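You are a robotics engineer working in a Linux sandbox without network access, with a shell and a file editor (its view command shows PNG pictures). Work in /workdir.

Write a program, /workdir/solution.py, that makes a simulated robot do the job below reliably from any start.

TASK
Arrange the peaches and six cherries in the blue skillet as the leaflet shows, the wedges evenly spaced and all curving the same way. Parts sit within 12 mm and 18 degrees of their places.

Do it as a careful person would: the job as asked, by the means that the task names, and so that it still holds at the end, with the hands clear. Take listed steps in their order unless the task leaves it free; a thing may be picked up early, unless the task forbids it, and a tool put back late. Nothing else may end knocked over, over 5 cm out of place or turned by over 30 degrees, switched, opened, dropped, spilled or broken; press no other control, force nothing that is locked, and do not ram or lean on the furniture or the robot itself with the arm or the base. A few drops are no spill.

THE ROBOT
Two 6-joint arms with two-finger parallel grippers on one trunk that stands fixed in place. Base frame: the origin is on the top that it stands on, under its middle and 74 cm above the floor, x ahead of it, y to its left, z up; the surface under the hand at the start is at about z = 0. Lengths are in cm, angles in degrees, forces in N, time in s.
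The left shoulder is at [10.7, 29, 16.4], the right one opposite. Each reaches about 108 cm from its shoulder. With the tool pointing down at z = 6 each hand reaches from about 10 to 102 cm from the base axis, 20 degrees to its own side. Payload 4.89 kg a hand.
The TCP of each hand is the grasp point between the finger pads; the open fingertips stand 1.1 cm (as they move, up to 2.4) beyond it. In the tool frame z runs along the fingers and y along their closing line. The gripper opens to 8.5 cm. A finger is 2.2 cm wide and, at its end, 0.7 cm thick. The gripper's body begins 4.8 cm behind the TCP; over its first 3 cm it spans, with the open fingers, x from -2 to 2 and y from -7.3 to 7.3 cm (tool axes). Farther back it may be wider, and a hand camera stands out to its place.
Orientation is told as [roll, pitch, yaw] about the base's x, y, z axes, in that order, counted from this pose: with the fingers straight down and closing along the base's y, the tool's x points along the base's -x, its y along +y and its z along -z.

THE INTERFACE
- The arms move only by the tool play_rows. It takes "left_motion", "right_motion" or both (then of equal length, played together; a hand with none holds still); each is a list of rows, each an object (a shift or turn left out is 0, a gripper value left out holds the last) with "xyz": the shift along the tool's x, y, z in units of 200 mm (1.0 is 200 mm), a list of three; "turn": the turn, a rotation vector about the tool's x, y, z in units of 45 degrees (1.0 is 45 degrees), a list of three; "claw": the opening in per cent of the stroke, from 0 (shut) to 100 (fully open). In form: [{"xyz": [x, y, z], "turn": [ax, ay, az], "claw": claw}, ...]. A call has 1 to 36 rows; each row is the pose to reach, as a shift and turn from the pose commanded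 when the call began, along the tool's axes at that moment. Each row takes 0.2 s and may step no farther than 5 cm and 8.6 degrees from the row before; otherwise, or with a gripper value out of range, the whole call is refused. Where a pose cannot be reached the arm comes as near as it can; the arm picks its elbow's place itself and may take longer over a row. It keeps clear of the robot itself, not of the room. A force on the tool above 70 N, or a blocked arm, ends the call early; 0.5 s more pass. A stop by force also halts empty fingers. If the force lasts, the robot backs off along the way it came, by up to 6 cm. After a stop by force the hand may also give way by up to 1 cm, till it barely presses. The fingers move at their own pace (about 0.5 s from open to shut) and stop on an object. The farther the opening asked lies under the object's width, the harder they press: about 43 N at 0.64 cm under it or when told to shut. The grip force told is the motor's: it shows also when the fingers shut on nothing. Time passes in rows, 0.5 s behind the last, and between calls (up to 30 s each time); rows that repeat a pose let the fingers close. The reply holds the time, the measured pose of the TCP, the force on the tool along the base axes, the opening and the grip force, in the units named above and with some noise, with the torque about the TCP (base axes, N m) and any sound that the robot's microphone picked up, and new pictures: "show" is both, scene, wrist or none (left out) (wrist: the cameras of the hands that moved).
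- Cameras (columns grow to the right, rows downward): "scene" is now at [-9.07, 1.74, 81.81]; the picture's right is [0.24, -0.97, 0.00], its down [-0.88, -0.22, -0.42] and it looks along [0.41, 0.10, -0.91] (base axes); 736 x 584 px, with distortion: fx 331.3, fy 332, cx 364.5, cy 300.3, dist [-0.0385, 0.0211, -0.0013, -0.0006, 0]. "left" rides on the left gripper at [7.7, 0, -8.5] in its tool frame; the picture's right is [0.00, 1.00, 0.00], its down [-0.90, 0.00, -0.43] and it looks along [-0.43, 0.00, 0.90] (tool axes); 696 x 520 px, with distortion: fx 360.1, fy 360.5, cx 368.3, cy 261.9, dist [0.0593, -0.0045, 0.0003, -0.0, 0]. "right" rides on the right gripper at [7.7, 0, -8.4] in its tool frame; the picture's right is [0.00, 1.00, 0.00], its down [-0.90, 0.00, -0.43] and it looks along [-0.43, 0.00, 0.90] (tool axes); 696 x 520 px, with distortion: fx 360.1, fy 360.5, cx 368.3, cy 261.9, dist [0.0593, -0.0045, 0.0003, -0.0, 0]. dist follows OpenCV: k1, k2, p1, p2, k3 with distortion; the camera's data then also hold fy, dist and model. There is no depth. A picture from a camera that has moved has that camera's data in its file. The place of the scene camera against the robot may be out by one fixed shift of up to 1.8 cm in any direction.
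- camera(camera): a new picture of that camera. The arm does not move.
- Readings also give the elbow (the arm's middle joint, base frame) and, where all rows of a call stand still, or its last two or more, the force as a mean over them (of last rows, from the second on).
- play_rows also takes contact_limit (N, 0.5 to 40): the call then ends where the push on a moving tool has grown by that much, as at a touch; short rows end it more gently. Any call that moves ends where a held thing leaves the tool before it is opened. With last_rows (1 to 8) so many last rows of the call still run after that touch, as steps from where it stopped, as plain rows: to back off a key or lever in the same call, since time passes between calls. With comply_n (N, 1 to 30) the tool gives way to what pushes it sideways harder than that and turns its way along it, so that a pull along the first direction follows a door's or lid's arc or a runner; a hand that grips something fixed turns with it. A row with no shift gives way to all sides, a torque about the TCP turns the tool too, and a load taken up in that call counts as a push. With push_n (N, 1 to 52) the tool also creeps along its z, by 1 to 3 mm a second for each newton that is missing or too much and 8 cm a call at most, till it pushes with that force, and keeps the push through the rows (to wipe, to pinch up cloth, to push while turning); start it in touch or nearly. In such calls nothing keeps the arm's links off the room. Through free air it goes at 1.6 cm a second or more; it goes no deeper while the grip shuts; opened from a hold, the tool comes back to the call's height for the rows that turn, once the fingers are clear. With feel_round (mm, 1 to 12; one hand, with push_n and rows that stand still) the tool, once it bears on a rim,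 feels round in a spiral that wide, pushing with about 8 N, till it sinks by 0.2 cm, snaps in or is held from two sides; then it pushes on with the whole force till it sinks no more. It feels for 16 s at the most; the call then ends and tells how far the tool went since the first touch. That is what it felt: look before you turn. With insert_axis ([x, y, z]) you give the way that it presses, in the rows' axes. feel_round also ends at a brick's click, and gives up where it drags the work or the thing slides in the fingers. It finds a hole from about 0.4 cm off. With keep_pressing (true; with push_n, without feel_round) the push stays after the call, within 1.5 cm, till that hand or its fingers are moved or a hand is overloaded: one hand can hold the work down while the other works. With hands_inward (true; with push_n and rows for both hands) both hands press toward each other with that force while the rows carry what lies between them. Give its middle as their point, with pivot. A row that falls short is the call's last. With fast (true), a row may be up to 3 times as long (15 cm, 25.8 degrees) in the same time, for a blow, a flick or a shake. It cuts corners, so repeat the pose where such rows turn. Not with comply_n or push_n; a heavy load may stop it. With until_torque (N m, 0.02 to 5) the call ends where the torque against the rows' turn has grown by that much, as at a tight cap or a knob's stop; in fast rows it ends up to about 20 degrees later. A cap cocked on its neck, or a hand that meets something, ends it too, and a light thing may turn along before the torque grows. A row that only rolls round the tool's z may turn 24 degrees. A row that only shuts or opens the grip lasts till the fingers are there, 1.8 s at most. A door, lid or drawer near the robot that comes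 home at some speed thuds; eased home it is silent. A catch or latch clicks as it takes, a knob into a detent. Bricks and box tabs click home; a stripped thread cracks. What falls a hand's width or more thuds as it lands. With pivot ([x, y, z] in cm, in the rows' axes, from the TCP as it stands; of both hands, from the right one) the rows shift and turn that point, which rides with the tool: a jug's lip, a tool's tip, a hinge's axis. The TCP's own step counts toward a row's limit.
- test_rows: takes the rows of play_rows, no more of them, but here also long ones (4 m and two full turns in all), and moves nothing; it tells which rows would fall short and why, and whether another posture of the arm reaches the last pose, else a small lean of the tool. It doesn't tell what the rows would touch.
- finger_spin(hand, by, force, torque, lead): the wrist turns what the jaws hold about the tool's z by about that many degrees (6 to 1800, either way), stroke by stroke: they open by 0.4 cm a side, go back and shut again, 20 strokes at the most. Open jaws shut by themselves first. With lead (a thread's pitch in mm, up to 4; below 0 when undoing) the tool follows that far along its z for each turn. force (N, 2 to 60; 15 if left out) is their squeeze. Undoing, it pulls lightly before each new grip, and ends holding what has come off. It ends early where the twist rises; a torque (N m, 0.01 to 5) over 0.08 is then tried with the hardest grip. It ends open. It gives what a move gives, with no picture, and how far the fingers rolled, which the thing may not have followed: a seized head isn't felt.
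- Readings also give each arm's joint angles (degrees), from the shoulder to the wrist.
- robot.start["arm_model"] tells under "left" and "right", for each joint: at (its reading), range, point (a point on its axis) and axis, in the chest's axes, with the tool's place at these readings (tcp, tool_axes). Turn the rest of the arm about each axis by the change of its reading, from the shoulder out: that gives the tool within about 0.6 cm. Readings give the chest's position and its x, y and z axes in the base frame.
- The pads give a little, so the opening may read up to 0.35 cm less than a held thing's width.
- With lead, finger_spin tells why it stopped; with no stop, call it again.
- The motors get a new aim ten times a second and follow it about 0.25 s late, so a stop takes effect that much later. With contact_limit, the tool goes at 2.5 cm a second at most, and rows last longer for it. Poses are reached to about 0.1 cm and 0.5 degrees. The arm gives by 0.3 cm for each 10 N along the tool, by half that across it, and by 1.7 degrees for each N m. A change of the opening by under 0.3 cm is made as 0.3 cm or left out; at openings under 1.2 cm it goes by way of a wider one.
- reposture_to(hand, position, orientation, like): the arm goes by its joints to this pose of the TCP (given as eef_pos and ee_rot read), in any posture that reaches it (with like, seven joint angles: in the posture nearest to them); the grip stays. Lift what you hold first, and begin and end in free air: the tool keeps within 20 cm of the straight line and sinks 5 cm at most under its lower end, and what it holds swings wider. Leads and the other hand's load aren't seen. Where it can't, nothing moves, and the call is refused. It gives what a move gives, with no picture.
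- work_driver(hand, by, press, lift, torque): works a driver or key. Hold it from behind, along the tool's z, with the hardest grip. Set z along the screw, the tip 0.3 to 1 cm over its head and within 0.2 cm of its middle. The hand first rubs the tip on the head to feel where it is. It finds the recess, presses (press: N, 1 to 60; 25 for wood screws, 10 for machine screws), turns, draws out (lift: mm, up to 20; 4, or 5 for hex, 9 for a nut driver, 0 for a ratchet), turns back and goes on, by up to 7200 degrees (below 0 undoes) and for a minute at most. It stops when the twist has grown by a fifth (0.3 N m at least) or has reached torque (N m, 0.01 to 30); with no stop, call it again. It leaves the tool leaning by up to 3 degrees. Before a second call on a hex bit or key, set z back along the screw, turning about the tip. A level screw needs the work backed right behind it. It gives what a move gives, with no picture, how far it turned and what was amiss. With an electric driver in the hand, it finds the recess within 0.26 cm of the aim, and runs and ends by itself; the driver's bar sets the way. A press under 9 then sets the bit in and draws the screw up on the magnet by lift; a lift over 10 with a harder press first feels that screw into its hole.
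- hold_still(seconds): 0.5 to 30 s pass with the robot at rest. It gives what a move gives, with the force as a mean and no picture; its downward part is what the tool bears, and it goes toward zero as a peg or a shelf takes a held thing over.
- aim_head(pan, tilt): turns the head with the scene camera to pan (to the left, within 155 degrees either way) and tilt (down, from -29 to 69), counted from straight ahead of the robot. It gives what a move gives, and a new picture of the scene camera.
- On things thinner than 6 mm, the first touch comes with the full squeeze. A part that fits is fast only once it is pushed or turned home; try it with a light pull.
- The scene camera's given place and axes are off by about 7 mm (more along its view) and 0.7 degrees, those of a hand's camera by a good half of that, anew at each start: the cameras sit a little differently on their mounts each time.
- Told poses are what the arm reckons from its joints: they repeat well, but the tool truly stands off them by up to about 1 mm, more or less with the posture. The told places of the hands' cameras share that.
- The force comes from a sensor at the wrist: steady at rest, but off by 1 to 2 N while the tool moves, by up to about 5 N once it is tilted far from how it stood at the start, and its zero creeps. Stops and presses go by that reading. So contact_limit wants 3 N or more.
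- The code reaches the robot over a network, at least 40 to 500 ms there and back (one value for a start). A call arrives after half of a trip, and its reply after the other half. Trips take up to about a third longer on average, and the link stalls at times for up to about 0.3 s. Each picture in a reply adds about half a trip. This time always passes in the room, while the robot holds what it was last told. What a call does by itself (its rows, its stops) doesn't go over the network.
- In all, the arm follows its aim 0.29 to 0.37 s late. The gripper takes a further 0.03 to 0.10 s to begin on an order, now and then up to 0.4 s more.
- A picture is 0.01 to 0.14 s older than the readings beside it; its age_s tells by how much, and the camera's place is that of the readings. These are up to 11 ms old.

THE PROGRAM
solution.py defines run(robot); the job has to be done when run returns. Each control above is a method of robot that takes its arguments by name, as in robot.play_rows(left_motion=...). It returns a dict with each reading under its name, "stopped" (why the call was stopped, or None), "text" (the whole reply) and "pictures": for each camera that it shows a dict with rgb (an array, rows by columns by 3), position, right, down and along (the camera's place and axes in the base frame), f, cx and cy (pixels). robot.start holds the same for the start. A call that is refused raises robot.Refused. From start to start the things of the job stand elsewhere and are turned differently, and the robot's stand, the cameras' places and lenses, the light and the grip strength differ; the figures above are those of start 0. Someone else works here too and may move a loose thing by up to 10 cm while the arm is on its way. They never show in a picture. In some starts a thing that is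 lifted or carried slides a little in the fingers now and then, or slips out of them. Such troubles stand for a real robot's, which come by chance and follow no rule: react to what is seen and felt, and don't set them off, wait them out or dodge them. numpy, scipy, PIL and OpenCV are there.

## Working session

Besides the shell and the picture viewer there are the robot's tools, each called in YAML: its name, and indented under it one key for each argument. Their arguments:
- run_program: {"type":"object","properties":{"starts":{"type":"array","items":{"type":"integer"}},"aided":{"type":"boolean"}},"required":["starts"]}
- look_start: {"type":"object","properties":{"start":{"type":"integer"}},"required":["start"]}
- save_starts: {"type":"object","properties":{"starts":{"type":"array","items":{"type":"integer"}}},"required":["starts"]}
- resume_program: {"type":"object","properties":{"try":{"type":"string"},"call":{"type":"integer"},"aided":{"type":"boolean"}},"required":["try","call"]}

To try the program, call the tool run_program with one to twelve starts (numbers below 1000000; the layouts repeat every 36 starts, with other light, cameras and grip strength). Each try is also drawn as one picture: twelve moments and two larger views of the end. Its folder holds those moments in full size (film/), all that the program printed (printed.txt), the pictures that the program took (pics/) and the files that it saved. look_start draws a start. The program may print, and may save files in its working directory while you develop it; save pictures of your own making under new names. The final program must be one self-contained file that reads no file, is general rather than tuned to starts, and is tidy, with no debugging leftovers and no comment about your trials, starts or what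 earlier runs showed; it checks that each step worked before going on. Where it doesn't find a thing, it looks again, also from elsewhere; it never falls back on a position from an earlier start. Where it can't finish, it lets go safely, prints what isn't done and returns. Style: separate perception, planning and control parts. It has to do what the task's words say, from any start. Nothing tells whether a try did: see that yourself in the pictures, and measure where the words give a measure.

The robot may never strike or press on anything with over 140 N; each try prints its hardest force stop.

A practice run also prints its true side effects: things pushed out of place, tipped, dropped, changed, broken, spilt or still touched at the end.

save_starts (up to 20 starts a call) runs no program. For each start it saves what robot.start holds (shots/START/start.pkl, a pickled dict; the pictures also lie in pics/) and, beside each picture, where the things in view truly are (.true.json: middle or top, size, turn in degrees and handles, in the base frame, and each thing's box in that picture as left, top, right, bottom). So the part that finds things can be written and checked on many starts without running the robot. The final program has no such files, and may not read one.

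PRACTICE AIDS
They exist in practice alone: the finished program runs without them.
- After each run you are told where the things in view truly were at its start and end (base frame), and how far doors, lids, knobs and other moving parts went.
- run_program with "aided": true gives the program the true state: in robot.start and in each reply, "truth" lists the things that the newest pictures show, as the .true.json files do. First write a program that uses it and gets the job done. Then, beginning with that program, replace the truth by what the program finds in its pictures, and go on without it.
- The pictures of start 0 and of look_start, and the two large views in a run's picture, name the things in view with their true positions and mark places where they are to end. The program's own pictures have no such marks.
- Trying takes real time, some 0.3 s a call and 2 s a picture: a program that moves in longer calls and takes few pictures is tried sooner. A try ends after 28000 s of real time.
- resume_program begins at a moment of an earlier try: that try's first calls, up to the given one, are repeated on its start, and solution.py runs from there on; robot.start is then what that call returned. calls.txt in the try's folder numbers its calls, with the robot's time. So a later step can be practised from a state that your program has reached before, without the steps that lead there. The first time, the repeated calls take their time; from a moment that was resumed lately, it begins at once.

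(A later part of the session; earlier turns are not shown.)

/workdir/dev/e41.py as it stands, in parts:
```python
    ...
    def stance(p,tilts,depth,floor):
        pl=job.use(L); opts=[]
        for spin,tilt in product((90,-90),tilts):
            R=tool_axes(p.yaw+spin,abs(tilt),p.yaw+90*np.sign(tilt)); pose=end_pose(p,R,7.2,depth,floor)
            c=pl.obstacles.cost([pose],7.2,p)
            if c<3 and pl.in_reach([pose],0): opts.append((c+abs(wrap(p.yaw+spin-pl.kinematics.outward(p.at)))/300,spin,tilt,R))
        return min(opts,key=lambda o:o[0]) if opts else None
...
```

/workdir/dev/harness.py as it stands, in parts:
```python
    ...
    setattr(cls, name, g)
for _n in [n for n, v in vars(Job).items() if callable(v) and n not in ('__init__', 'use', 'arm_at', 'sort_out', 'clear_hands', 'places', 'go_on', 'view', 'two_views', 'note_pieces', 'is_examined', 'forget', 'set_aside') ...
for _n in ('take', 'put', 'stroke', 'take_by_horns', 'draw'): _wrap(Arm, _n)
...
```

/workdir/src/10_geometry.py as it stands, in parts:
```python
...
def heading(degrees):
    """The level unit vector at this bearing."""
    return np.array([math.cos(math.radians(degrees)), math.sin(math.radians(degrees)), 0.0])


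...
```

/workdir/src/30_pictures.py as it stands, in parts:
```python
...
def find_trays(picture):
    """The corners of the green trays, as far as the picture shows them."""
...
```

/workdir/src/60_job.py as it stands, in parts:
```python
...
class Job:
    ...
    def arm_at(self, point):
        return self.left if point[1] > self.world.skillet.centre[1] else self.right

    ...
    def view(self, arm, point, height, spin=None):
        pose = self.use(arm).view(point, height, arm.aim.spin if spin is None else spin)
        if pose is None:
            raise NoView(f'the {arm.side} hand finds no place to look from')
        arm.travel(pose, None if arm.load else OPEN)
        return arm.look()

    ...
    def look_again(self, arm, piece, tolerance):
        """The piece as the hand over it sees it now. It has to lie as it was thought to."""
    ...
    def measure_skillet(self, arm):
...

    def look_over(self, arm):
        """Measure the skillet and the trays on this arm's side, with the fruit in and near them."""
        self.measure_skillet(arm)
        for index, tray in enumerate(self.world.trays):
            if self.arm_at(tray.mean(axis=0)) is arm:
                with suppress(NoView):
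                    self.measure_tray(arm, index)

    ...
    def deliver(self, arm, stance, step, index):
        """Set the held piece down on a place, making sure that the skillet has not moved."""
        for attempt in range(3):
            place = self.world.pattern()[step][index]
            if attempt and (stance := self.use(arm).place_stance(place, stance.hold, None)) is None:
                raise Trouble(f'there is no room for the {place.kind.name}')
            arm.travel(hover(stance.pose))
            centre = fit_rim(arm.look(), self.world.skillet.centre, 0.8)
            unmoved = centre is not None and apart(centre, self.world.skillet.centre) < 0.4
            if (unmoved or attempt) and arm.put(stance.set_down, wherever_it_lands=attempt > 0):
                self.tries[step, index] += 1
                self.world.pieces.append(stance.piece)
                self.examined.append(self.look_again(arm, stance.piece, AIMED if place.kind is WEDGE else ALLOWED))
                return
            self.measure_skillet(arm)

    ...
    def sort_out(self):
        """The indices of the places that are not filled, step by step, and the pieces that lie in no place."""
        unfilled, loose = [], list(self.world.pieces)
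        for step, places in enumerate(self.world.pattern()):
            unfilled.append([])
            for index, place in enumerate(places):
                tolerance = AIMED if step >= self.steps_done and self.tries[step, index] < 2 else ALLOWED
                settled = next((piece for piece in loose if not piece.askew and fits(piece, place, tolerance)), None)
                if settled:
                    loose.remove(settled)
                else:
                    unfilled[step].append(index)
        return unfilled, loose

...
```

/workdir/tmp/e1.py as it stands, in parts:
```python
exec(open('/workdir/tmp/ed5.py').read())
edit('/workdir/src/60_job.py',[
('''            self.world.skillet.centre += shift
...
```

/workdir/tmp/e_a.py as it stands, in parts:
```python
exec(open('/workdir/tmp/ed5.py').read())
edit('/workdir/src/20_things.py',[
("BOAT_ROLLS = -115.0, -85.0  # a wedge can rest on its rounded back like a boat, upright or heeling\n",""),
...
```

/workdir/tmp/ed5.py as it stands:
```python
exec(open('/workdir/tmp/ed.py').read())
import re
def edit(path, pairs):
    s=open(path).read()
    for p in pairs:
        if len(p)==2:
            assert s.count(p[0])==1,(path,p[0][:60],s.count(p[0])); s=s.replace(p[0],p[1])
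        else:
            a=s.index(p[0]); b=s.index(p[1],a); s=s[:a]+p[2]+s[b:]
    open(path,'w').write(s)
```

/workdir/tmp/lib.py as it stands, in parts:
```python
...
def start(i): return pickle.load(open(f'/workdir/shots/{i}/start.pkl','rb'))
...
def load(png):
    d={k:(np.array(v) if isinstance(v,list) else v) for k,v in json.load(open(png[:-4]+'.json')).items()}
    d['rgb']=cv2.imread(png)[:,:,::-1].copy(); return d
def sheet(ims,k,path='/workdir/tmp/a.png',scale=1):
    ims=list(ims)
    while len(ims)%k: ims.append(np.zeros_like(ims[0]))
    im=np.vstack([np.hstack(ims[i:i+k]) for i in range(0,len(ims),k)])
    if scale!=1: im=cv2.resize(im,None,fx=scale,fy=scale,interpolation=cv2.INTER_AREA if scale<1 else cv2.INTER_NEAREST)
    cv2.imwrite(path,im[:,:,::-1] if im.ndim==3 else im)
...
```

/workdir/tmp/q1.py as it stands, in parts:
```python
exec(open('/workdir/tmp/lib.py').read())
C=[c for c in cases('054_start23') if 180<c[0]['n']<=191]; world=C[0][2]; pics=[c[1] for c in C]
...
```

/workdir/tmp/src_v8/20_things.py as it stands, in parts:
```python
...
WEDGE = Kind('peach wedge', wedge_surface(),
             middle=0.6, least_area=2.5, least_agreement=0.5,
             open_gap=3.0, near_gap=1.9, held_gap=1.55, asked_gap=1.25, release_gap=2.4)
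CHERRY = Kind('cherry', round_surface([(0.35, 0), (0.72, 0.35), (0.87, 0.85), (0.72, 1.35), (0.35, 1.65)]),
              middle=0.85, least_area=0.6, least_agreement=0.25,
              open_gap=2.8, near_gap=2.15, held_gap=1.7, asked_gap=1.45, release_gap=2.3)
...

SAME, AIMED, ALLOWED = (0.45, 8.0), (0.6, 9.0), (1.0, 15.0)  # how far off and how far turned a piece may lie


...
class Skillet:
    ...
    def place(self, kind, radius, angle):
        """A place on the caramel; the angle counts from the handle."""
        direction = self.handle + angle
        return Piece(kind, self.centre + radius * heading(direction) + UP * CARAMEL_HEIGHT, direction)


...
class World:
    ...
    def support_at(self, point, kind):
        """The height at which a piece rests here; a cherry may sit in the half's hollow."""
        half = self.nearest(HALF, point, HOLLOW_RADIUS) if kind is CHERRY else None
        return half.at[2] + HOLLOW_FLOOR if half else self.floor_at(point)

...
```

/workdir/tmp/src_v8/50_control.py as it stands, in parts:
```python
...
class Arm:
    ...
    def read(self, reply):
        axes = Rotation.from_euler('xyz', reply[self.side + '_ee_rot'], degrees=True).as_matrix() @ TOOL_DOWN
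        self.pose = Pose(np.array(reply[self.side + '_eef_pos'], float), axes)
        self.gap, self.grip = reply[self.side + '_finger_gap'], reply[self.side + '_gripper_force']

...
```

View /workdir/tmp/a.png

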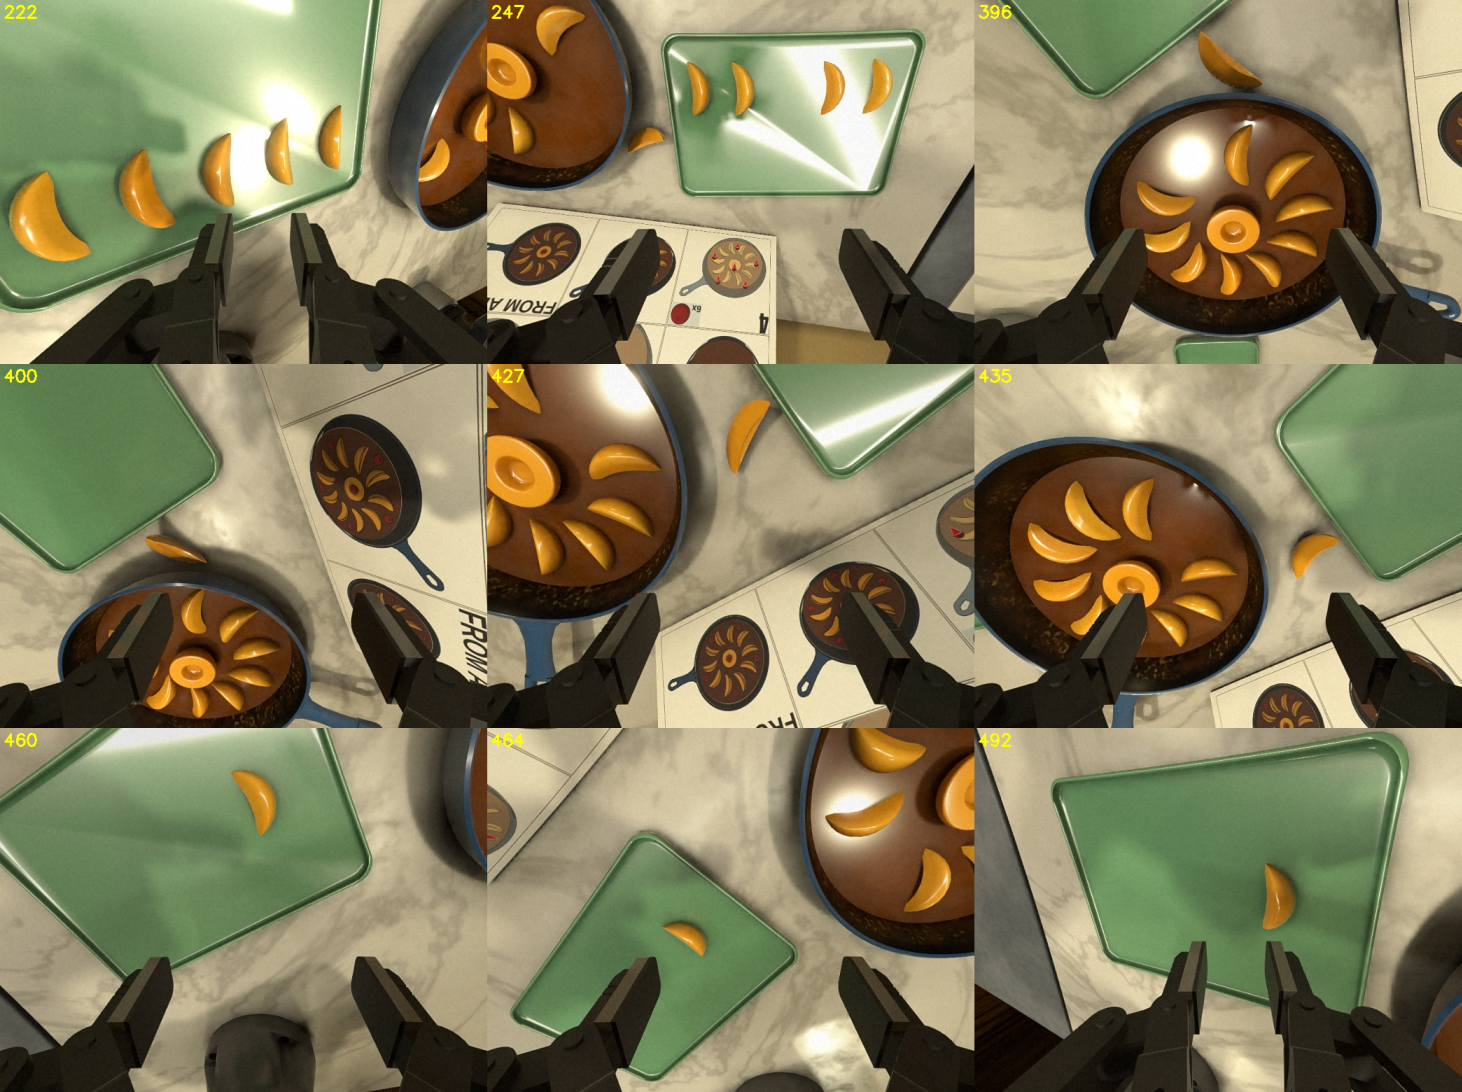

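```bash
cd /workdir; cat > tmp/edit_a.py <<'E'
exec(open('/workdir/tmp/ed5.py').read())
edit('/workdir/src/60_job.py',[
('''    def look_over(self, arm):
        """Measure the skillet and the trays on this arm's side, with the fruit in and near them."""
        self.measure_skillet(arm)
        for index, tray in enumerate(self.world.trays):
            if self.arm_at(tray.mean(axis=0)) is arm:
''','''    def is_beside(self, arm, tray):
        return self.arm_at(tray.mean(axis=0)) is arm

    def seek_tray(self, arm):
        """Look for a tray from high over this arm's side; the arm may hide it from the head."""
        for toward in np.sign(arm.kinematics.base[1]) * np.array([105, 140, 70]):
            if any(self.is_beside(arm, tray) for tray in self.world.trays):
                return
            with suppress(NoView):
                picture = self.view(arm, self.world.skillet.centre + 28 * heading(toward), 33, 0)
                self.world.trays += [tray for tray in find_trays(picture) if self.is_beside(arm, tray)]

    def look_over(self, arm):
        """Measure the skillet and the trays on this arm's side, with the fruit in and near them."""
        self.measure_skillet(arm)
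        self.seek_tray(arm)
        for index, tray in enumerate(self.world.trays):
            if self.is_beside(arm, tray):
''')])
E
python3 tmp/edit_a.py; sed -i "s/'forget', 'set_aside')/'forget', 'set_aside', 'is_beside')/" dev/harness.py
python3 - <<'E'
import pickle,glob
K=set()
for f in glob.glob('/workdir/runs/0[45]*/log.pkl'):
    for l in pickle.load(open(f,'rb')):
        for t in l['truth'] or []: K|=set(t)
print(K)
E
python3 - <<'E'
import json,glob,numpy as np
D='/workdir/runs/058_start102/'
C=[l.split() for l in open(D+'calls.txt')]
print(''.join(c[3][0] for c in C))
T=[float(c[1]) for c in C]
print([(i+2,round(b-a,1)) for i,(a,b) in enumerate(zip(T,T[1:])) if b-a>9])
E
grep -c . runs/054_start30/trace.txt; grep -i "above 70\|force on the tool\|blocked" runs/05*/trace.txt | cut -c1-220 | head
```

```text
{'name', 'handles', 'yaw', 'tilt', 'centre', 'foot_top_z', 'size'}
ppptpptpattpcttpcttpcttpcttpcttpcptpttpcttpcttpcttpcttpcttpcttpcttpcttpcttpcttpcttpctttpcpppptpcpppcttppcttpcptpttttpcppppppptpcpppcttttpcppppppttppcttpcttpctttpcppppppptpcpppcttttpcppppppttppcttpcttpctttttpcppppppptpcpppcttttpcppppppttppcttpcttpctttpcppppppptpcpppcttttpcppppppttppcttpcttpctttpcppppppptpcpppcttttpcppppppttppcttpcttpctttttpcppppppptpcpppcttttpcppppppttppcttpcttpcttttpcppppppttppcttpcttpctttpcppppppptpcpppcttttpcppppppttppcttpcttpcttttpcppppppttppcttpcttpctttttpcppppppptpcpppcttttppcppppppttttpcpppppppttpppcttpcttpcttttpcpppppppttppcttpcttpcttttpcpppppppttpppcttpcttpcttttpcppppppttppcttpcttpcttttpcppppppttppcttpcttpcttttpcpppppppttpppcttpcttpcttttppcpppppppttpppcttpcttpcttttpcpppppppttppcttpcttpcttttpcppppppttppcttpcttpcttttptptttttttttttttttttttttttttttttttttttttttttttttttttttttttttttttttttttttttttttttttttttttttttttttttttttttttttttttttttttttttttttttttttttttttttttttttttttttttttttttttttttttttttttttttttttptpttptpptpttpcpppppttppcttpcttpcttttptptttttttttttttttttttttttttttttttttttttttttttttttttttttttttttttttttttttttttttttttttttttttttttttttttttttttttttttttttttttttttttttttttttttttttttttttttttttttttttttttttttttttttttttttttttptpttptpptpttpcpppppppttppcttpcttpcttttttttttttttptptttttttttttttttttttttttttttttttttttttttttttttttttttttttttttttttttttttttttttttttttttttttttttttttttttttttttttttttttttttttttttttttttttttttttttttttttttttttttttttttttttttttttttttttttptpttptpptpttpcpppppttppcttpcttpcttttptpttttttttttttttttttttttttttttttttttttttttttttttttttttttttttttttttttttttttttttttttt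tttttttttttttttttttttttttttttttttttttttttttttttttttttttttttttttttttttttttttttttttttttttttttttttttttttptpttptpptpttpcppppttppcttpcttpcttttttttpcppppppttppcttpcttpcttttttpcppppppttppcttpcttpctttttpcppppppptpcpppcttttttttttttttpcpppppppttppcttpcttpcttttpcppppppttppcttpcttpcttttptptttttttttttttttttttttttttttttttttttttttttttttttttttttttttttttttttttptpttptpptpttpcppppppttppcttpcttpctttttpcppppppptpcpppcttppcttpcptptttttttpcpppptpcpppctttttttpcpppptpcpppctttttttpcpppptpcpppctttttttpcpppptpcpppctttttttpcpppptpcpppctttttpcpppptpcpppcttppcttpcpptp
[]
1915
runs/051_start0/trace.txt:  74   93.7       . r 8 [34.86 -2.92  4.19] gap 4.92 grip 8.7 F [-0.1 -0.2 -0.1] stopped in row 8 (right hand): the force on the tool changed by as much as was asked; the  
runs/051_start0/trace.txt:  96  119.3       . l 11 [39.77 20.14  3.49] gap 3.00 grip 0.0 F [ 0.5 -0.3  0.9] stopped in row 7 (left hand): the force on the tool changed by as much as was asked; the c 
runs/051_start0/trace.txt: 118  148.0       . l 11 [41.36 25.49  3.49] gap 3.00 grip 0.1 F [ 0.7 -0.4  1.5] stopped in row 7 (left hand): the force on the tool changed by as much as was asked; the c 
runs/051_start0/trace.txt: 153  187.7       . l 11 [45.04 41.45  3.5 ] gap 3.04 grip 0.0 F [0.3 0.  0.5] stopped in row 8 (left hand): the force on the tool changed by as much as was asked; the c 
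runs/051_start0/trace.txt: 163  204.4       . l 8 [ 37.66 -10.4    3.86] gap 1.52 grip 10.8 F [1.  0.1 1.2] stopped in row 8 (left hand): the force on the tool changed by as much as was asked; the c 
runs/051_start0/trace.txt: 173  218.6       . l 11 [42.61 30.87  3.5 ] gap 3.04 grip 0.1 F [ 0.6 -0.3  0.9] stopped in row 6 (left hand): the force on the tool changed by as much as was asked; the c 
runs/051_start0/trace.txt: 218  263.6       . l 11 [43.56 36.28  3.48] gap 2.97 grip 0.1 F [0.4 0.  1.1] stopped in row 7 (left hand): the force on the tool changed by as much as was asked; the c 
runs/051_start0/trace.txt: 265  314.9       . l 32 [41.79  3.08  5.2 ] gap 0.00 grip 32.5 F [-0.3 -0.4  0.8] stopped in row 10 (left hand): the force on the tool changed by as much as was asked; the  
runs/051_start0/trace.txt: 289  341.0       . l 32 [42.06  3.28  5.08] gap 0.00 grip 34.5 F [-0.5  0.3  2.7] stopped in row 10 (left hand): the force on the tool changed by as much as was asked; the  
runs/051_start0/trace.txt: 313  366.5       . l 24 [42.02  2.93  5.2 ] gap 0.00 grip 34.0 F [0.  0.8 2.7] stopped in row 9 (left hand): the force on the tool changed by as much as was asked; the c 
```

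```bash
cd /workdir; ls -l --time-style=+%H:%M runs/058_*/film.png runs/058_*/pics/000_scene.png | awk '{print $6,$7}' | sort; cat > solution.py <<'E'
def run(robot):
    s = robot.start
    print({k: s[k] for k in s if k.startswith('left_') and 'joint' not in k}, s.get('stopped'))
E
```

```text
00:00 runs/058_start100/film.png
00:00 runs/058_start100/pics/000_scene.png
00:00 runs/058_start101/film.png
00:00 runs/058_start101/pics/000_scene.png
00:00 runs/058_start102/film.png
00:00 runs/058_start102/pics/000_scene.png
00:00 runs/058_start103/film.png
00:00 runs/058_start103/pics/000_scene.png
00:00 runs/058_start104/film.png
00:00 runs/058_start104/pics/000_scene.png
00:00 runs/058_start105/film.png
00:00 runs/058_start105/pics/000_scene.png
00:00 runs/058_start106/film.png
00:00 runs/058_start106/pics/000_scene.png
00:00 runs/058_start107/film.png
00:00 runs/058_start107/pics/000_scene.png
00:00 runs/058_start108/film.png
00:00 runs/058_start108/pics/000_scene.png
00:00 runs/058_start109/film.png
00:00 runs/058_start109/pics/000_scene.png
00:00 runs/058_start110/film.png
00:00 runs/058_start110/pics/000_scene.png
00:00 runs/058_start111/film.png
00:00 runs/058_start111/pics/000_scene.png
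```

resume_program:
  try: "058_start103"
  call: 405

```text
start 103: the program ran to its end; ended at 536 s after 0 calls; force stops 0; side effects: pw wedge broken; pw wedge is still touched; picture: runs/059_start103/film.png
truly, at the start (base frame, cm): peach wedge middle [29.0, 49.5, 1.1], turned 10.0 degrees; peach wedge middle [30.0, 44.1, 1.1], turned 15.0 degrees; peach wedge middle [31.0, 38.7, 1.1], turned 4.0 degrees; peach wedge middle [31.9, 33.3, 1.1], turned 14.0 degrees; peach wedge middle [32.9, 27.9, 1.1], turned 12.0 degrees; peach wedge middle [38.1, 51.2, 1.1], turned 5.0 degrees; peach wedge middle [39.0, 45.8, 1.1], turned 16.0 degrees; peach wedge middle [40.0, 40.4, 1.1], turned 8.0 degrees; peach wedge middle [41.0, 34.9, 1.1], turned 8.0 degrees; peach wedge middle [42.0, 29.5, 1.1], turned 16.0 degrees; peach half middle [23.4, -15.2, 1.7], turned -110.0 degrees; candied cherry middle [19.0, -20.2, 1.3], turned -110.0 degrees; candied cherry middle [17.5, -24.3, 1.3], turned -60.0 degrees; candied cherry middle [16.0, -28.4, 1.3], turned -10.0 degrees; candied cherry middle [23.6, -21.8, 1.3], turned 40.0 degrees; candied cherry middle [22.0, -26.0, 1.3], turned 90.0 degrees
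truly, at the end (base frame, cm): peach wedge middle [40.4, 8.2, 1.5], turned 32.0 degrees; peach wedge middle [27.1, 0.4, 1.5], turned -148.0 degrees; peach wedge middle [40.2, 21.8, 1.2], turned 123.0 degrees; peach wedge middle [26.1, 5.0, 1.5], turned 176.0 degrees; peach wedge middle [36.7, 11.4, 1.5], turned 68.0 degrees; peach wedge middle [35.4, -3.2, 1.5], turned -76.0 degrees; peach wedge middle [30.8, -2.7, 1.5], turned -112.0 degrees; peach wedge middle [27.9, 9.5, 1.5], turned 140.0 degrees; peach wedge middle [41.3, 3.7, 1.5], turned -3.0 degrees; peach wedge middle [39.5, -0.7, 1.5], turned -40.0 degrees; peach half middle [33.7, 4.5, 2.1], turned -104.0 degrees; candied cherry middle [19.0, -20.2, 1.3], turned -110.0 degrees; candied cherry middle [17.5, -24.3, 1.3], turned -60.0 degrees; candied cherry middle [16.0, -28.4, 1.3], turned -10.0 degrees; candied cherry middle [23.6, -21.8, 1.3], turned 40.0 degrees; candied cherry middle [22.0, -26.0, 1.3], turned 90.0 degrees
{'left_eef_pos': [41.05, 21.59, 3.24], 'left_ee_rot': [20.3, 0.0, 34.6], 'left_wrist_force': [0.2, -0.4, 0.7], 'left_mean force': [0.14, -0.73, 0.37], 'left_wrist_torque': [0.12, 0.01, 0.01], 'left_finger_gap': 5.24, 'left_gripper_force': 3.8, 'left_elbow': [15.5, 38.11, 57.61]} None
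```

```bash
cd /workdir; grep -h -A9 "take_by_horns" runs/05[3-7]*/trace.txt | grep " \. " | awk '{for(i=1;i<=NF;i++) if($i=="gap") printf "%s/%s ", $(i+1), $(i+3); if ($0 ~ / [45] \[/) print ""}' | sed 's/7\.[0-9]*\/0\.[0-9] //g' | head -60
```

```text
6.34/0.0 6.04/0.2 5.78/5.2 5.78/5.5 
5.78/5.3 5.78/5.3 6.27/0.0 6.00/0.2 5.68/0.0 5.41/0.1 5.09/0.0 6.27/0.2 6.05/0.7 5.79/4.2 5.79/4.1 
5.79/4.2 5.79/4.3 6.32/0.1 6.05/0.9 5.79/4.1 5.79/3.8 
5.79/4.3 5.79/4.0 6.32/0.2 6.05/0.9 5.84/4.8 5.84/4.5 
5.84/5.0 5.84/4.9 








6.34/0.1 6.04/0.1 5.78/1.0 5.51/1.5 5.35/4.5 5.35/3.9 
5.35/3.7 6.33/0.0 6.07/0.8 5.92/3.0 5.74/8.5 5.74/7.8 
5.74/8.6 6.33/0.1 6.07/0.5 5.92/3.3 5.74/8.0 5.74/8.2 
5.74/8.0 6.33/0.1 6.03/1.4 5.92/3.1 5.74/8.5 5.74/8.7 
5.74/8.9 5.74/9.0 
6.36/0.8 6.09/1.2 5.88/4.8 5.88/4.2 
5.88/4.5 5.85/4.9 6.27/0.1 6.00/0.3 5.67/0.4 5.40/0.1 5.13/0.1 6.33/0.1 6.09/1.0 5.88/5.1 5.88/4.8 
5.88/4.1 5.88/4.5 6.29/0.1 6.01/0.0 5.77/2.0 5.51/4.2 5.51/4.6 
5.51/4.5 6.37/1.5 6.11/1.6 5.80/3.5 5.59/5.9 5.51/3.7 
5.51/2.3 6.29/0.0 6.01/0.0 5.67/0.0 5.41/0.0 5.12/0.1 6.32/0.1 6.01/0.1 5.80/1.4 5.49/3.5 5.33/7.3 5.33/8.0 
5.33/7.9 6.32/0.1 6.03/0.0 5.77/1.5 5.51/3.7 5.51/3.8 
5.51/3.8 6.37/1.0 6.08/1.7 5.80/3.6 5.77/1.9 
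5.77/2.1 5.77/2.1 
6.32/0.0 6.09/0.9 5.83/5.3 5.83/5.0 
5.83/5.2 5.83/5.2 6.32/0.2 6.09/1.0 5.83/5.6 5.83/5.8 
5.83/5.6 5.83/5.0 6.32/0.1 6.03/0.1 5.80/2.1 5.57/5.4 5.57/5.2 
5.57/5.4 6.29/0.1 6.03/1.1 5.89/4.3 5.89/4.0 
5.89/3.9 5.89/4.2 6.32/0.0 6.03/0.0 5.80/1.3 5.57/6.1 5.57/5.0 
5.51/3.4 5.51/3.5 
6.33/0.1 5.99/0.2 5.81/1.4 5.59/5.8 5.59/5.2 
5.59/4.0 6.33/0.1 5.99/0.1 5.77/0.9 5.55/5.0 5.55/4.1 
5.55/4.8 6.33/0.0 5.99/0.1 5.81/1.0 5.59/5.1 5.59/5.4 
5.59/5.0 6.33/0.0 6.03/0.1 5.81/1.0 5.55/4.3 5.55/4.7 
5.55/4.5 6.33/0.1 5.99/0.1 5.81/1.7 5.55/4.3 5.55/4.2 
5.55/4.7 6.33/0.0 5.99/0.0 5.81/2.3 5.59/4.7 5.59/4.6 
5.59/4.3 6.33/0.1 6.03/0.1 5.81/1.3 5.59/4.8 5.59/4.5 
5.59/4.7 6.33/0.1 6.03/0.0 5.81/1.4 5.59/4.8 5.59/4.6 
5.59/4.0 6.33/0.1 6.03/0.0 5.81/1.1 5.55/4.6 5.55/4.2 
5.55/4.0 6.33/0.0 5.99/0.0 5.81/1.8 5.59/4.9 5.59/4.8 
5.59/5.0 6.33/0.0 6.03/0.1 5.81/1.5 5.51/3.9 5.51/3.6 
5.51/3.2 6.26/0.2 5.98/0.1 5.81/1.9 5.63/5.1 5.63/5.0 
5.63/5.0 
```

```bash
cd /workdir; python3 - <<'E'
D='/workdir/runs/058_start103/'
C=[l.split() for l in open(D+'calls.txt')]
out='';prev=0
for c in C[:406]:
    t=float(c[1]); k=c[3][0]
    if k=='c': out+='\n%s:'%c[0] if not out.endswith(':') else ''
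    elif k=='p': out+=' %.1f'%(t-prev)
    prev=t
print(out.replace('\n',' | '))
E
python3 - <<'E'
exec(open('/workdir/tmp/lib.py').read())
D='/workdir/runs/058_start103/pics/'
ims=[]
for n in (215,222,238,301,312,347,360,513):
    im=load(glob.glob(D+'%03d_*.png'%n)[0])['rgb'].copy(); cv2.putText(im,str(n),(5,25),0,0.8,(255,255,0),2); ims.append(im)
sheet(ims,4,scale=0.6)
E
ls runs/059_start103 runs/059_start103/film
```

```text
 1.0 1.0 1.2 1.2 1.3 4.1 3.5 | 13: 1.7 | 17: 7.8 | 21: 4.3 | 25: 3.4 | 29: 1.7 | 33: 2.8 1.5 4.0 | 40: 1.6 | 44: 4.3 | 48: 7.5 | 52: 2.8 | 56: 1.6 | 60: 3.2 | 65: 4.1 1.4 1.9 1.9 2.3 | 72: 4.0 1.2 1.6 | 76: 1.9 1.2 | 81: 1.6 | 85: 1.5 4.0 3.2 | 93: 4.0 2.1 1.0 1.7 1.5 1.2 1.8 3.0 | 103: 4.0 1.2 1.9 | 107: 3.2 | 112: 4.1 1.9 1.1 1.0 1.4 1.2 1.8 2.8 | 122: 4.0 1.3 1.8 | 126: 3.1 | 131: 4.0 2.2 1.0 1.8 1.4 1.2 1.9 7.1 | 141: 4.4 1.2 1.8 | 145: 7.1 | 150: 4.0 2.3 1.0 1.7 1.5 1.3 1.9 4.1 | 160: 4.2 1.2 1.8 | 164: 3.6 | 171: 4.0 2.0 1.0 1.0 1.3 1.2 1.9 5.1 | 181: 4.3 1.2 1.8 | 185: 8.2 1.9 | 191: 4.0 1.9 1.1 1.7 1.2 1.1 2.0 6.1 1.0 2.6 1.4 | 206: 1.6 | 210: 2.9 | 214: 1.6 | 218: 2.2 | 225: 4.0 2.2 1.0 1.1 1.2 1.2 1.9 3.6 | 235: 4.0 1.3 1.8 | 239: 6.3 | 244: 4.0 2.0 1.0 1.8 1.2 1.2 1.9 6.0 | 254: 4.3 1.2 1.8 | 258: 2.4 | 264: 4.1 1.1 1.2 2.9 1.7 1.8 1.7 1.4 | 275: 1.8 | 279: 1.8 | 283: 2.4 | 288: 4.0 2.1 1.0 1.7 1.5 1.2 1.9 3.0 | 298: 4.1 1.2 1.9 | 302: 3.2 | 308: 4.3 1.0 1.2 2.7 1.1 1.7 1.8 1.6 1.2 | 320: 1.8 | 324: 1.8 | 328: 2.6 | 335: 4.0 2.1 1.0 1.7 1.3 1.2 1.9 6.3 | 345: 4.1 1.2 1.8 | 349: 3.1 1.4 | 354: 1.8 | 358: 1.8 | 362: 4.0 3.2 3.6 1.1 1.6 3.0 1.7 | 376: 1.6 | 380: 3.0 | 384: 1.8 | 388: 1.8 | 392: 3.2 4.1 1.1 1.2 1.0 1.7 1.9 1.2 1.9
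runs/059_start103:
calls.txt
film
film.png
printed.txt
solution.py

runs/059_start103/film:
00_0s.png
01_26s.png
02_49s.png
03_82s.png
04_107s.png
05_135s.png
06_169s.png
07_221s.png
08_279s.png
09_363s.png
10_446s.png
11_536s.png
```

View /workdir/tmp/a.png

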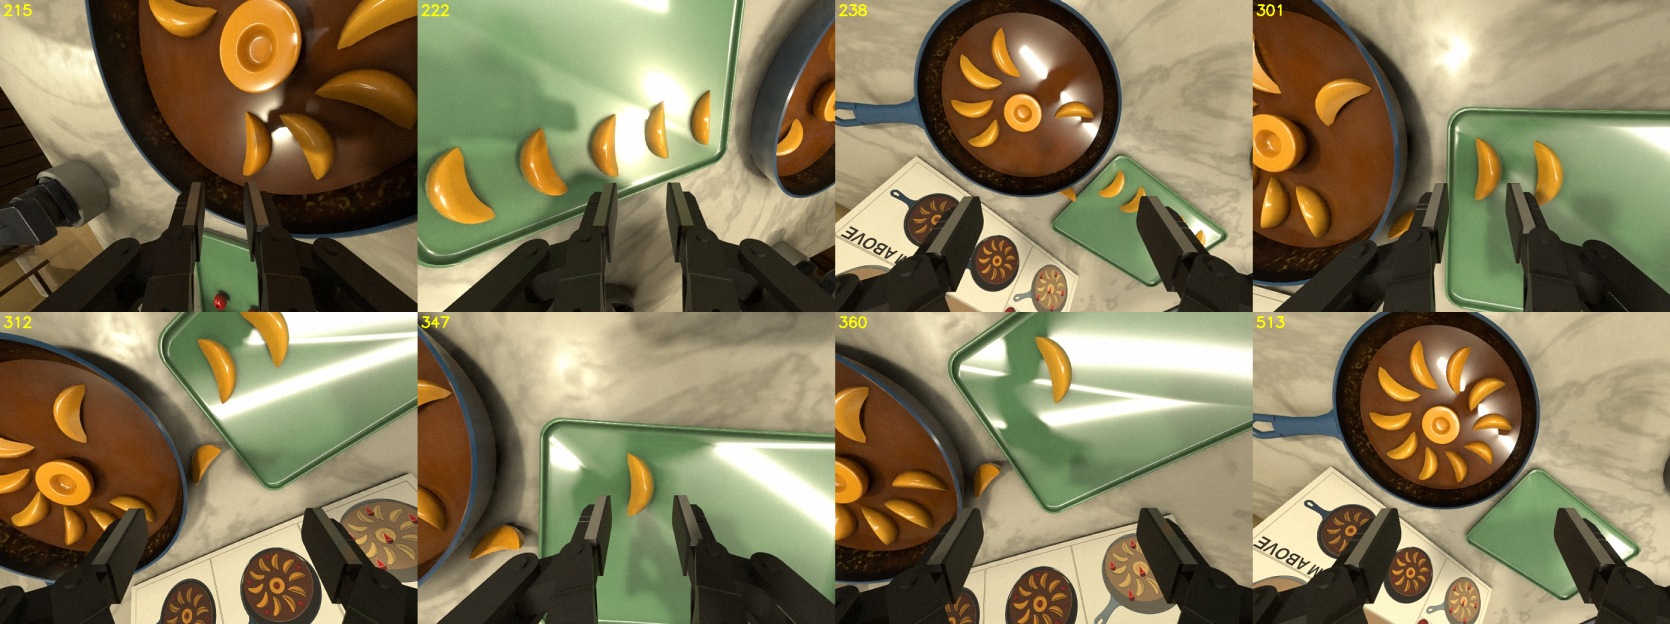

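```bash
cd /workdir; cat > tmp/seq.py <<'E'
import sys,json,glob
D='/workdir/runs/%s/'%sys.argv[1]; a=int(sys.argv[2])
C=[l.split() for l in open(D+'calls.txt')]
P=sorted((int(f.split('/')[-1].split('_')[0]),f) for f in glob.glob(D+'pics/*.json') if '/000_' not in f)
out='';prev=0;k=0
for c in C:
    t=float(c[1]); w=c[3][0]
    if w in 'ca':
        n,f=P[k]; k+=1
        if int(c[0])>=a: out+=' | %s#%d%s[%.0f %.0f %.0f]'%(c[0],n,f.split('_')[-1][0],*json.load(open(f))['position'])
    elif w=='p' and int(c[0])>=a: out+=' %.1f'%(t-prev)
    prev=t
print(out)
E
python3 tmp/seq.py 058_start110 470; echo; python3 tmp/seq.py 058_start111 380
```

```text
 3.1 | 473#520r[28 -33 19] 4.4 1.3 1.2 2.0 4.4 | 480#527r[36 1 19] 4.2 1.9 1.9 | 484#531r[36 1 19] 5.4 | 493#541r[34 -30 19] 4.6 1.4 2.1 1.9 2.4 | 500#548r[37 -5 19] 4.2 1.4 1.9 | 504#552r[37 -5 19] 1.4 | 517#565r[38 -5 19] 4.0 1.7 3.2 1.5 | 524#573r[33 -12 35] 1.9 | 528#577r[26 -5 35] 2.3 | 532#581r[25 -26 34] 1.7 | 536#585r[26 -36 34] 2.0 | 540#589r[33 -38 35] 1.7 | 544#593r[28 -29 35] 2.7 | 555#604r[37 -13 20] 4.4 2.0 1.9 1.6 | 562#611r[33 -12 34] 1.8 | 566#616r[26 -6 34] 2.4 | 570#620r[28 -30 34] 1.8 | 574#624r[33 -38 34] 3.6 | 585#635r[37 -13 19] 4.3 1.5 1.4 1.9 2.7 | 592#642r[37 -5 19] 4.2 1.4 2.0 | 596#646r[37 -5 19] 3.2 | 605#656r[35 -32 19] 4.4 1.4 1.4 1.9 4.3 | 612#663r[30 -9 19] 3.4 1.3 1.8 | 616#667r[30 -9 19] 1.6 | 629#680r[30 -10 19] 3.5 1.3 1.3 1.4 1.7 2.0 1.8 | 639#691r[26 -5 34] 1.7 | 643#695r[33 -12 34] 2.3 | 647#699r[27 -30 34] 1.8 | 651#703r[32 -39 34] 2.6 | 658#710r[36 -35 19] 4.6 1.4 1.4 1.9 3.6 | 665#717r[17 -6 19] 4.2 1.4 2.0 | 669#721r[17 -6 20] 3.1 | 680#733r[32 -31 19] 4.6 1.3 1.4 1.9 2.7 | 687#740r[32 -21 19] 4.2 1.4 1.9 | 691#744r[32 -21 19] 2.0 1.5 | 696#749r[33 -12 34] 1.8 | 700#753r[26 -5 34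] 4.9 1.3 4.1

 3.6 | 388#430r[24 -42 21] 4.2 0.9 1.2 1.8 5.0 | 395#438r[28 -4 21] 4.0 1.0 1.7 | 399#442r[28 -4 21] 1.6 | 412#455r[29 -5 20] 4.1 1.6 3.0 1.4 | 419#462r[21 -10 35] 1.5 | 423#467r[28 -17 35] 2.1 | 427#471r[20 -37 35] 1.5 | 431#475r[21 -48 35] 2.1 | 440#484r[22 -39 21] 4.2 1.2 1.2 1.7 3.0 | 447#491r[34 -9 21] 4.3 1.2 1.8 | 451#496r[34 -9 21] 3.6 | 462#507r[23 -44 21] 4.2 1.2 1.1 1.7 4.1 | 469#514r[26 -13 21] 3.6 1.1 1.6 | 473#518r[26 -13 21] 3.6 | 482#527r[22 -44 22] 4.2 1.2 1.1 1.8 2.8 | 489#535r[17 -12 22] 4.0 1.2 1.8 | 493#539r[17 -12 22] 3.0 | 502#548r[20 -41 22] 4.2 1.0 1.1 1.8 4.0 | 509#555r[30 -22 22] 4.0 1.0 1.7 | 513#560r[30 -22 22] 2.6 1.4 | 518#565r[28 -17 35] 1.5 | 522#569r[21 -10 34] 1.6 1.1 3.4
```

```bash
cd /workdir; python3 - <<'E'
exec(open('/workdir/tmp/lib.py').read())
ims=[]
for r,n in ((110,552),(110,565),(110,604),(110,635),(110,667),(110,680),(111,442),(111,455),(111,462)):
    im=load(glob.glob('/workdir/runs/058_start%d/pics/%03d_*.png'%(r,n))[0])['rgb'].copy(); cv2.putText(im,'%d %d'%(r,n),(5,25),0,0.8,(255,255,0),2); ims.append(im)
sheet(ims,3,scale=0.7)
E
```

```text
(no output)
```

View /workdir/tmp/a.png

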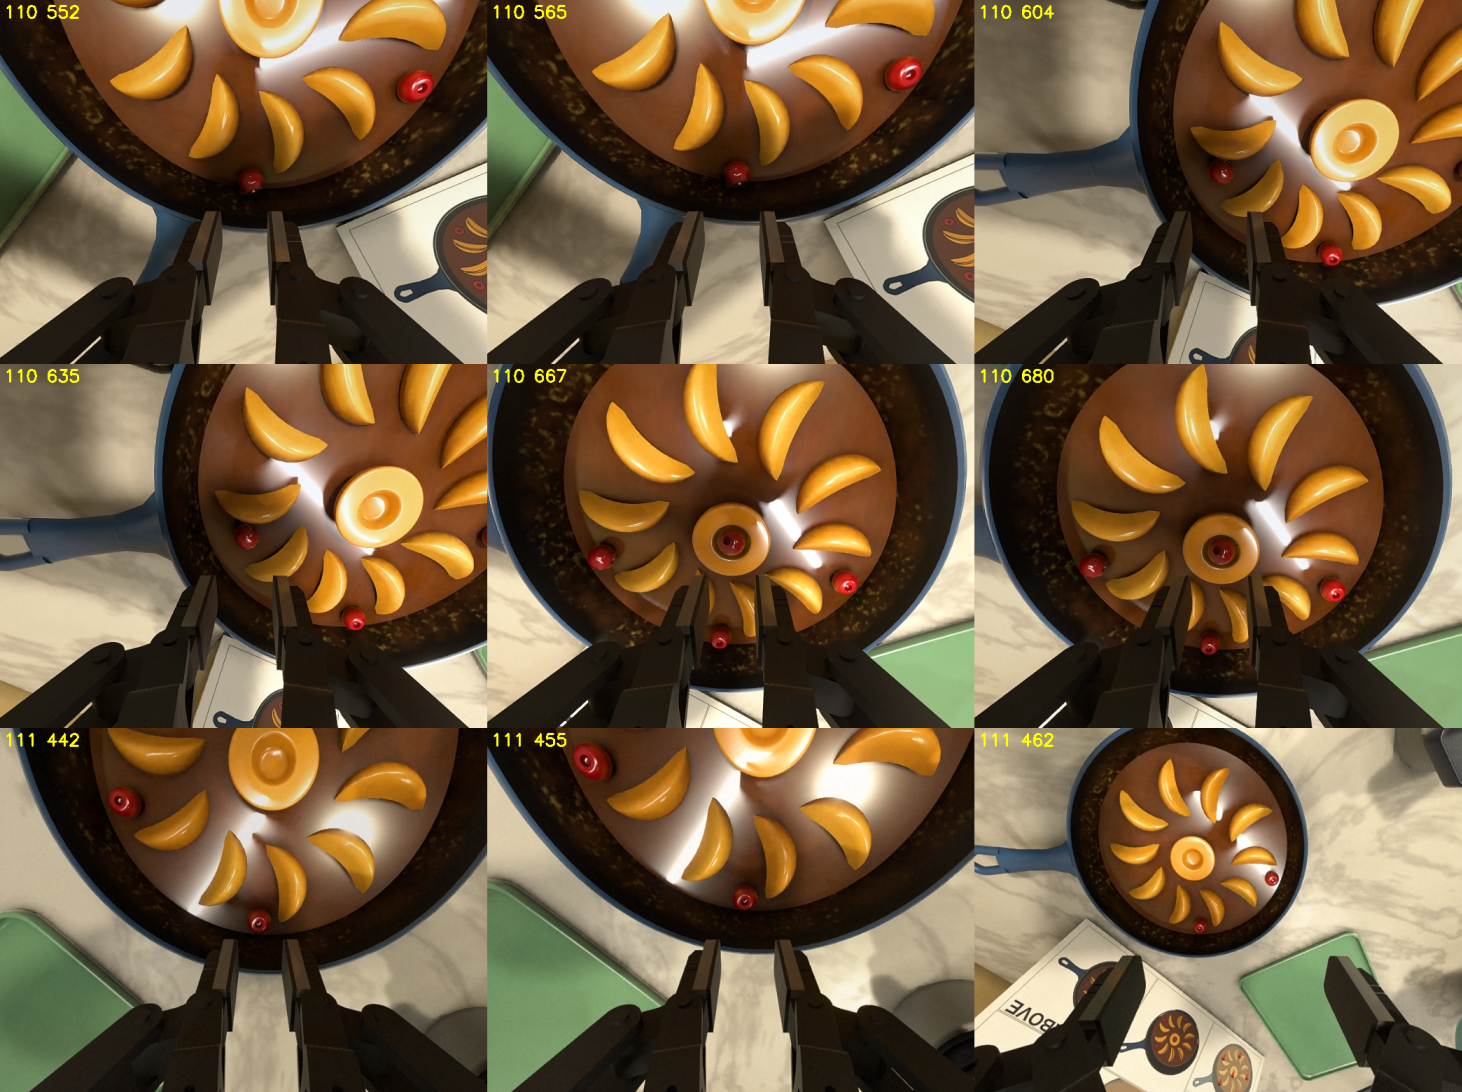

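```bash
cd /workdir; cat > tmp/edit_a.py <<'E'
exec(open('/workdir/tmp/ed5.py').read())
edit('/workdir/src/20_things.py',[
('''SAME, AIMED, ALLOWED = (0.45, 8.0), (0.6, 9.0), (1.0, 15.0)  # how far off and how far turned a piece may lie
''','''# How far off and how far turned a piece may lie. A cherry rolls a little when it is let go.
SAME, AIMED, ROLLED, ALLOWED = (0.45, 8.0), (0.6, 9.0), (0.85, 0.0), (1.0, 15.0)
''')])
edit('/workdir/src/60_job.py',[
('''                tolerance = AIMED if step >= self.steps_done and self.tries[step, index] < 2 else ALLOWED
''','''                aimed = ROLLED if place.kind is CHERRY else AIMED
                tolerance = aimed if step >= self.steps_done and self.tries[step, index] < 2 else ALLOWED
'''),
('''                self.world.pieces.append(stance.piece)
                self.examined.append(self.look_again(arm, stance.piece, AIMED if place.kind is WEDGE else ALLOWED))
''','''                laid = replace(stance.piece, at=np.append(place.at[:2], self.world.support_at(place.at, place.kind)))
                self.world.pieces.append(laid)
                self.examined.append(self.look_again(arm, laid, AIMED if place.kind is WEDGE else ALLOWED))
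''')])
E
python3 tmp/edit_a.py; tmp/build.sh "LIMIT=2300"; cat >> solution.py <<'E'
_run9 = run
def run(robot):
    s = robot.start
    if s['time'] > 1:
        print({k: s[k] for k in s if k.startswith('left_') and 'joint' not in k}, s.get('stopped')); return
    _run9(robot)
E
python3 -c "compile(open('solution.py').read(),'s','exec')"; python3 -c "
import pickle; print(pickle.load(open('/workdir/shots/0/start.pkl','rb'))['time'])"
```

```text
0.0
```

resume_program:
  try: "058_start103"
  call: 398

```text
start 103: the program ran to its end; ended at 523 s after 0 calls; force stops 0; side effects: none; picture: runs/060_start103/film.png
truly, at the start (base frame, cm): peach wedge middle [29.0, 49.5, 1.1], turned 10.0 degrees; peach wedge middle [30.0, 44.1, 1.1], turned 15.0 degrees; peach wedge middle [31.0, 38.7, 1.1], turned 4.0 degrees; peach wedge middle [31.9, 33.3, 1.1], turned 14.0 degrees; peach wedge middle [32.9, 27.9, 1.1], turned 12.0 degrees; peach wedge middle [38.1, 51.2, 1.1], turned 5.0 degrees; peach wedge middle [39.0, 45.8, 1.1], turned 16.0 degrees; peach wedge middle [40.0, 40.4, 1.1], turned 8.0 degrees; peach wedge middle [41.0, 34.9, 1.1], turned 8.0 degrees; peach wedge middle [42.0, 29.5, 1.1], turned 16.0 degrees; peach half middle [23.4, -15.2, 1.7], turned -110.0 degrees; candied cherry middle [19.0, -20.2, 1.3], turned -110.0 degrees; candied cherry middle [17.5, -24.3, 1.3], turned -60.0 degrees; candied cherry middle [16.0, -28.4, 1.3], turned -10.0 degrees; candied cherry middle [23.6, -21.8, 1.3], turned 40.0 degrees; candied cherry middle [22.0, -26.0, 1.3], turned 90.0 degrees
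truly, at the end (base frame, cm): peach wedge middle [40.4, 8.2, 1.5], turned 32.0 degrees; peach wedge middle [27.1, 0.4, 1.5], turned -148.0 degrees; peach wedge middle [40.2, 21.7, 1.2], turned 122.0 degrees; peach wedge middle [26.1, 5.0, 1.5], turned 176.0 degrees; peach wedge middle [36.7, 11.4, 1.5], turned 68.0 degrees; peach wedge middle [35.4, -3.2, 1.5], turned -76.0 degrees; peach wedge middle [30.8, -2.7, 1.5], turned -112.0 degrees; peach wedge middle [27.9, 9.5, 1.5], turned 140.0 degrees; peach wedge middle [41.3, 3.7, 1.5], turned -3.0 degrees; peach wedge middle [39.5, -0.7, 1.5], turned -40.0 degrees; peach half middle [33.7, 4.5, 2.1], turned -104.0 degrees; candied cherry middle [19.0, -20.2, 1.3], turned -110.0 degrees; candied cherry middle [17.5, -24.3, 1.3], turned -60.0 degrees; candied cherry middle [16.0, -28.4, 1.3], turned -10.0 degrees; candied cherry middle [23.6, -21.8, 1.3], turned 40.0 degrees; candied cherry middle [22.0, -26.0, 1.3], turned 90.0 degrees
{'left_eef_pos': [41.02, 21.63, 11.09], 'left_ee_rot': [20.1, -0.1, 34.7], 'left_wrist_force': [0.1, -1.0, 0.3], 'left_wrist_torque': [0.11, -0.03, -0.01], 'left_finger_gap': 7.24, 'left_gripper_force': 0.1, 'left_elbow': [9.8, 40.0, 58.72]} None
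```

resume_program:
  try: "058_start103"
  call: 204

```text
start 103: the program ran to its end; ended at 289 s after 0 calls; force stops 0; side effects: none; picture: runs/061_start103/film.png
truly, at the start (base frame, cm): peach wedge middle [29.0, 49.5, 1.1], turned 10.0 degrees; peach wedge middle [30.0, 44.1, 1.1], turned 15.0 degrees; peach wedge middle [31.0, 38.7, 1.1], turned 4.0 degrees; peach wedge middle [31.9, 33.3, 1.1], turned 14.0 degrees; peach wedge middle [32.9, 27.9, 1.1], turned 12.0 degrees; peach wedge middle [38.1, 51.2, 1.1], turned 5.0 degrees; peach wedge middle [39.0, 45.8, 1.1], turned 16.0 degrees; peach wedge middle [40.0, 40.4, 1.1], turned 8.0 degrees; peach wedge middle [41.0, 34.9, 1.1], turned 8.0 degrees; peach wedge middle [42.0, 29.5, 1.1], turned 16.0 degrees; peach half middle [23.4, -15.2, 1.7], turned -110.0 degrees; candied cherry middle [19.0, -20.2, 1.3], turned -110.0 degrees; candied cherry middle [17.5, -24.3, 1.3], turned -60.0 degrees; candied cherry middle [16.0, -28.4, 1.3], turned -10.0 degrees; candied cherry middle [23.6, -21.8, 1.3], turned 40.0 degrees; candied cherry middle [22.0, -26.0, 1.3], turned 90.0 degrees
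truly, at the end (base frame, cm): peach wedge middle [29.0, 49.5, 1.1], turned 10.0 degrees; peach wedge middle [30.0, 44.1, 1.1], turned 15.0 degrees; peach wedge middle [40.2, 21.7, 1.2], turned 122.0 degrees; peach wedge middle [31.9, 33.3, 1.1], turned 14.0 degrees; peach wedge middle [32.9, 27.9, 1.1], turned 11.0 degrees; peach wedge middle [36.4, -0.6, 1.5], turned -78.0 degrees; peach wedge middle [31.8, 0.1, 1.5], turned -114.0 degrees; peach wedge middle [29.3, 12.3, 1.5], turned 138.0 degrees; peach wedge middle [42.5, 6.0, 1.5], turned -6.0 degrees; peach wedge middle [40.5, 1.8, 1.5], turned -42.0 degrees; peach half middle [35.0, 7.2, 2.1], turned -106.0 degrees; candied cherry middle [19.0, -20.2, 1.3], turned -110.0 degrees; candied cherry middle [17.5, -24.3, 1.3], turned -60.0 degrees; candied cherry middle [16.0, -28.4, 1.3], turned -10.0 degrees; candied cherry middle [23.6, -21.8, 1.3], turned 40.0 degrees; candied cherry middle [22.0, -26.0, 1.3], turned 90.0 degrees
{'left_eef_pos': [31.13, 10.45, 25.99], 'left_ee_rot': [0.2, -0.1, 48.1], 'left_wrist_force': [0.3, -0.1, -0.4], 'left_wrist_torque': [0.01, 0.04, 0.0], 'left_finger_gap': 1.12, 'left_gripper_force': 0.1, 'left_elbow': [-3.2, 46.9, 57.62]} None
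```

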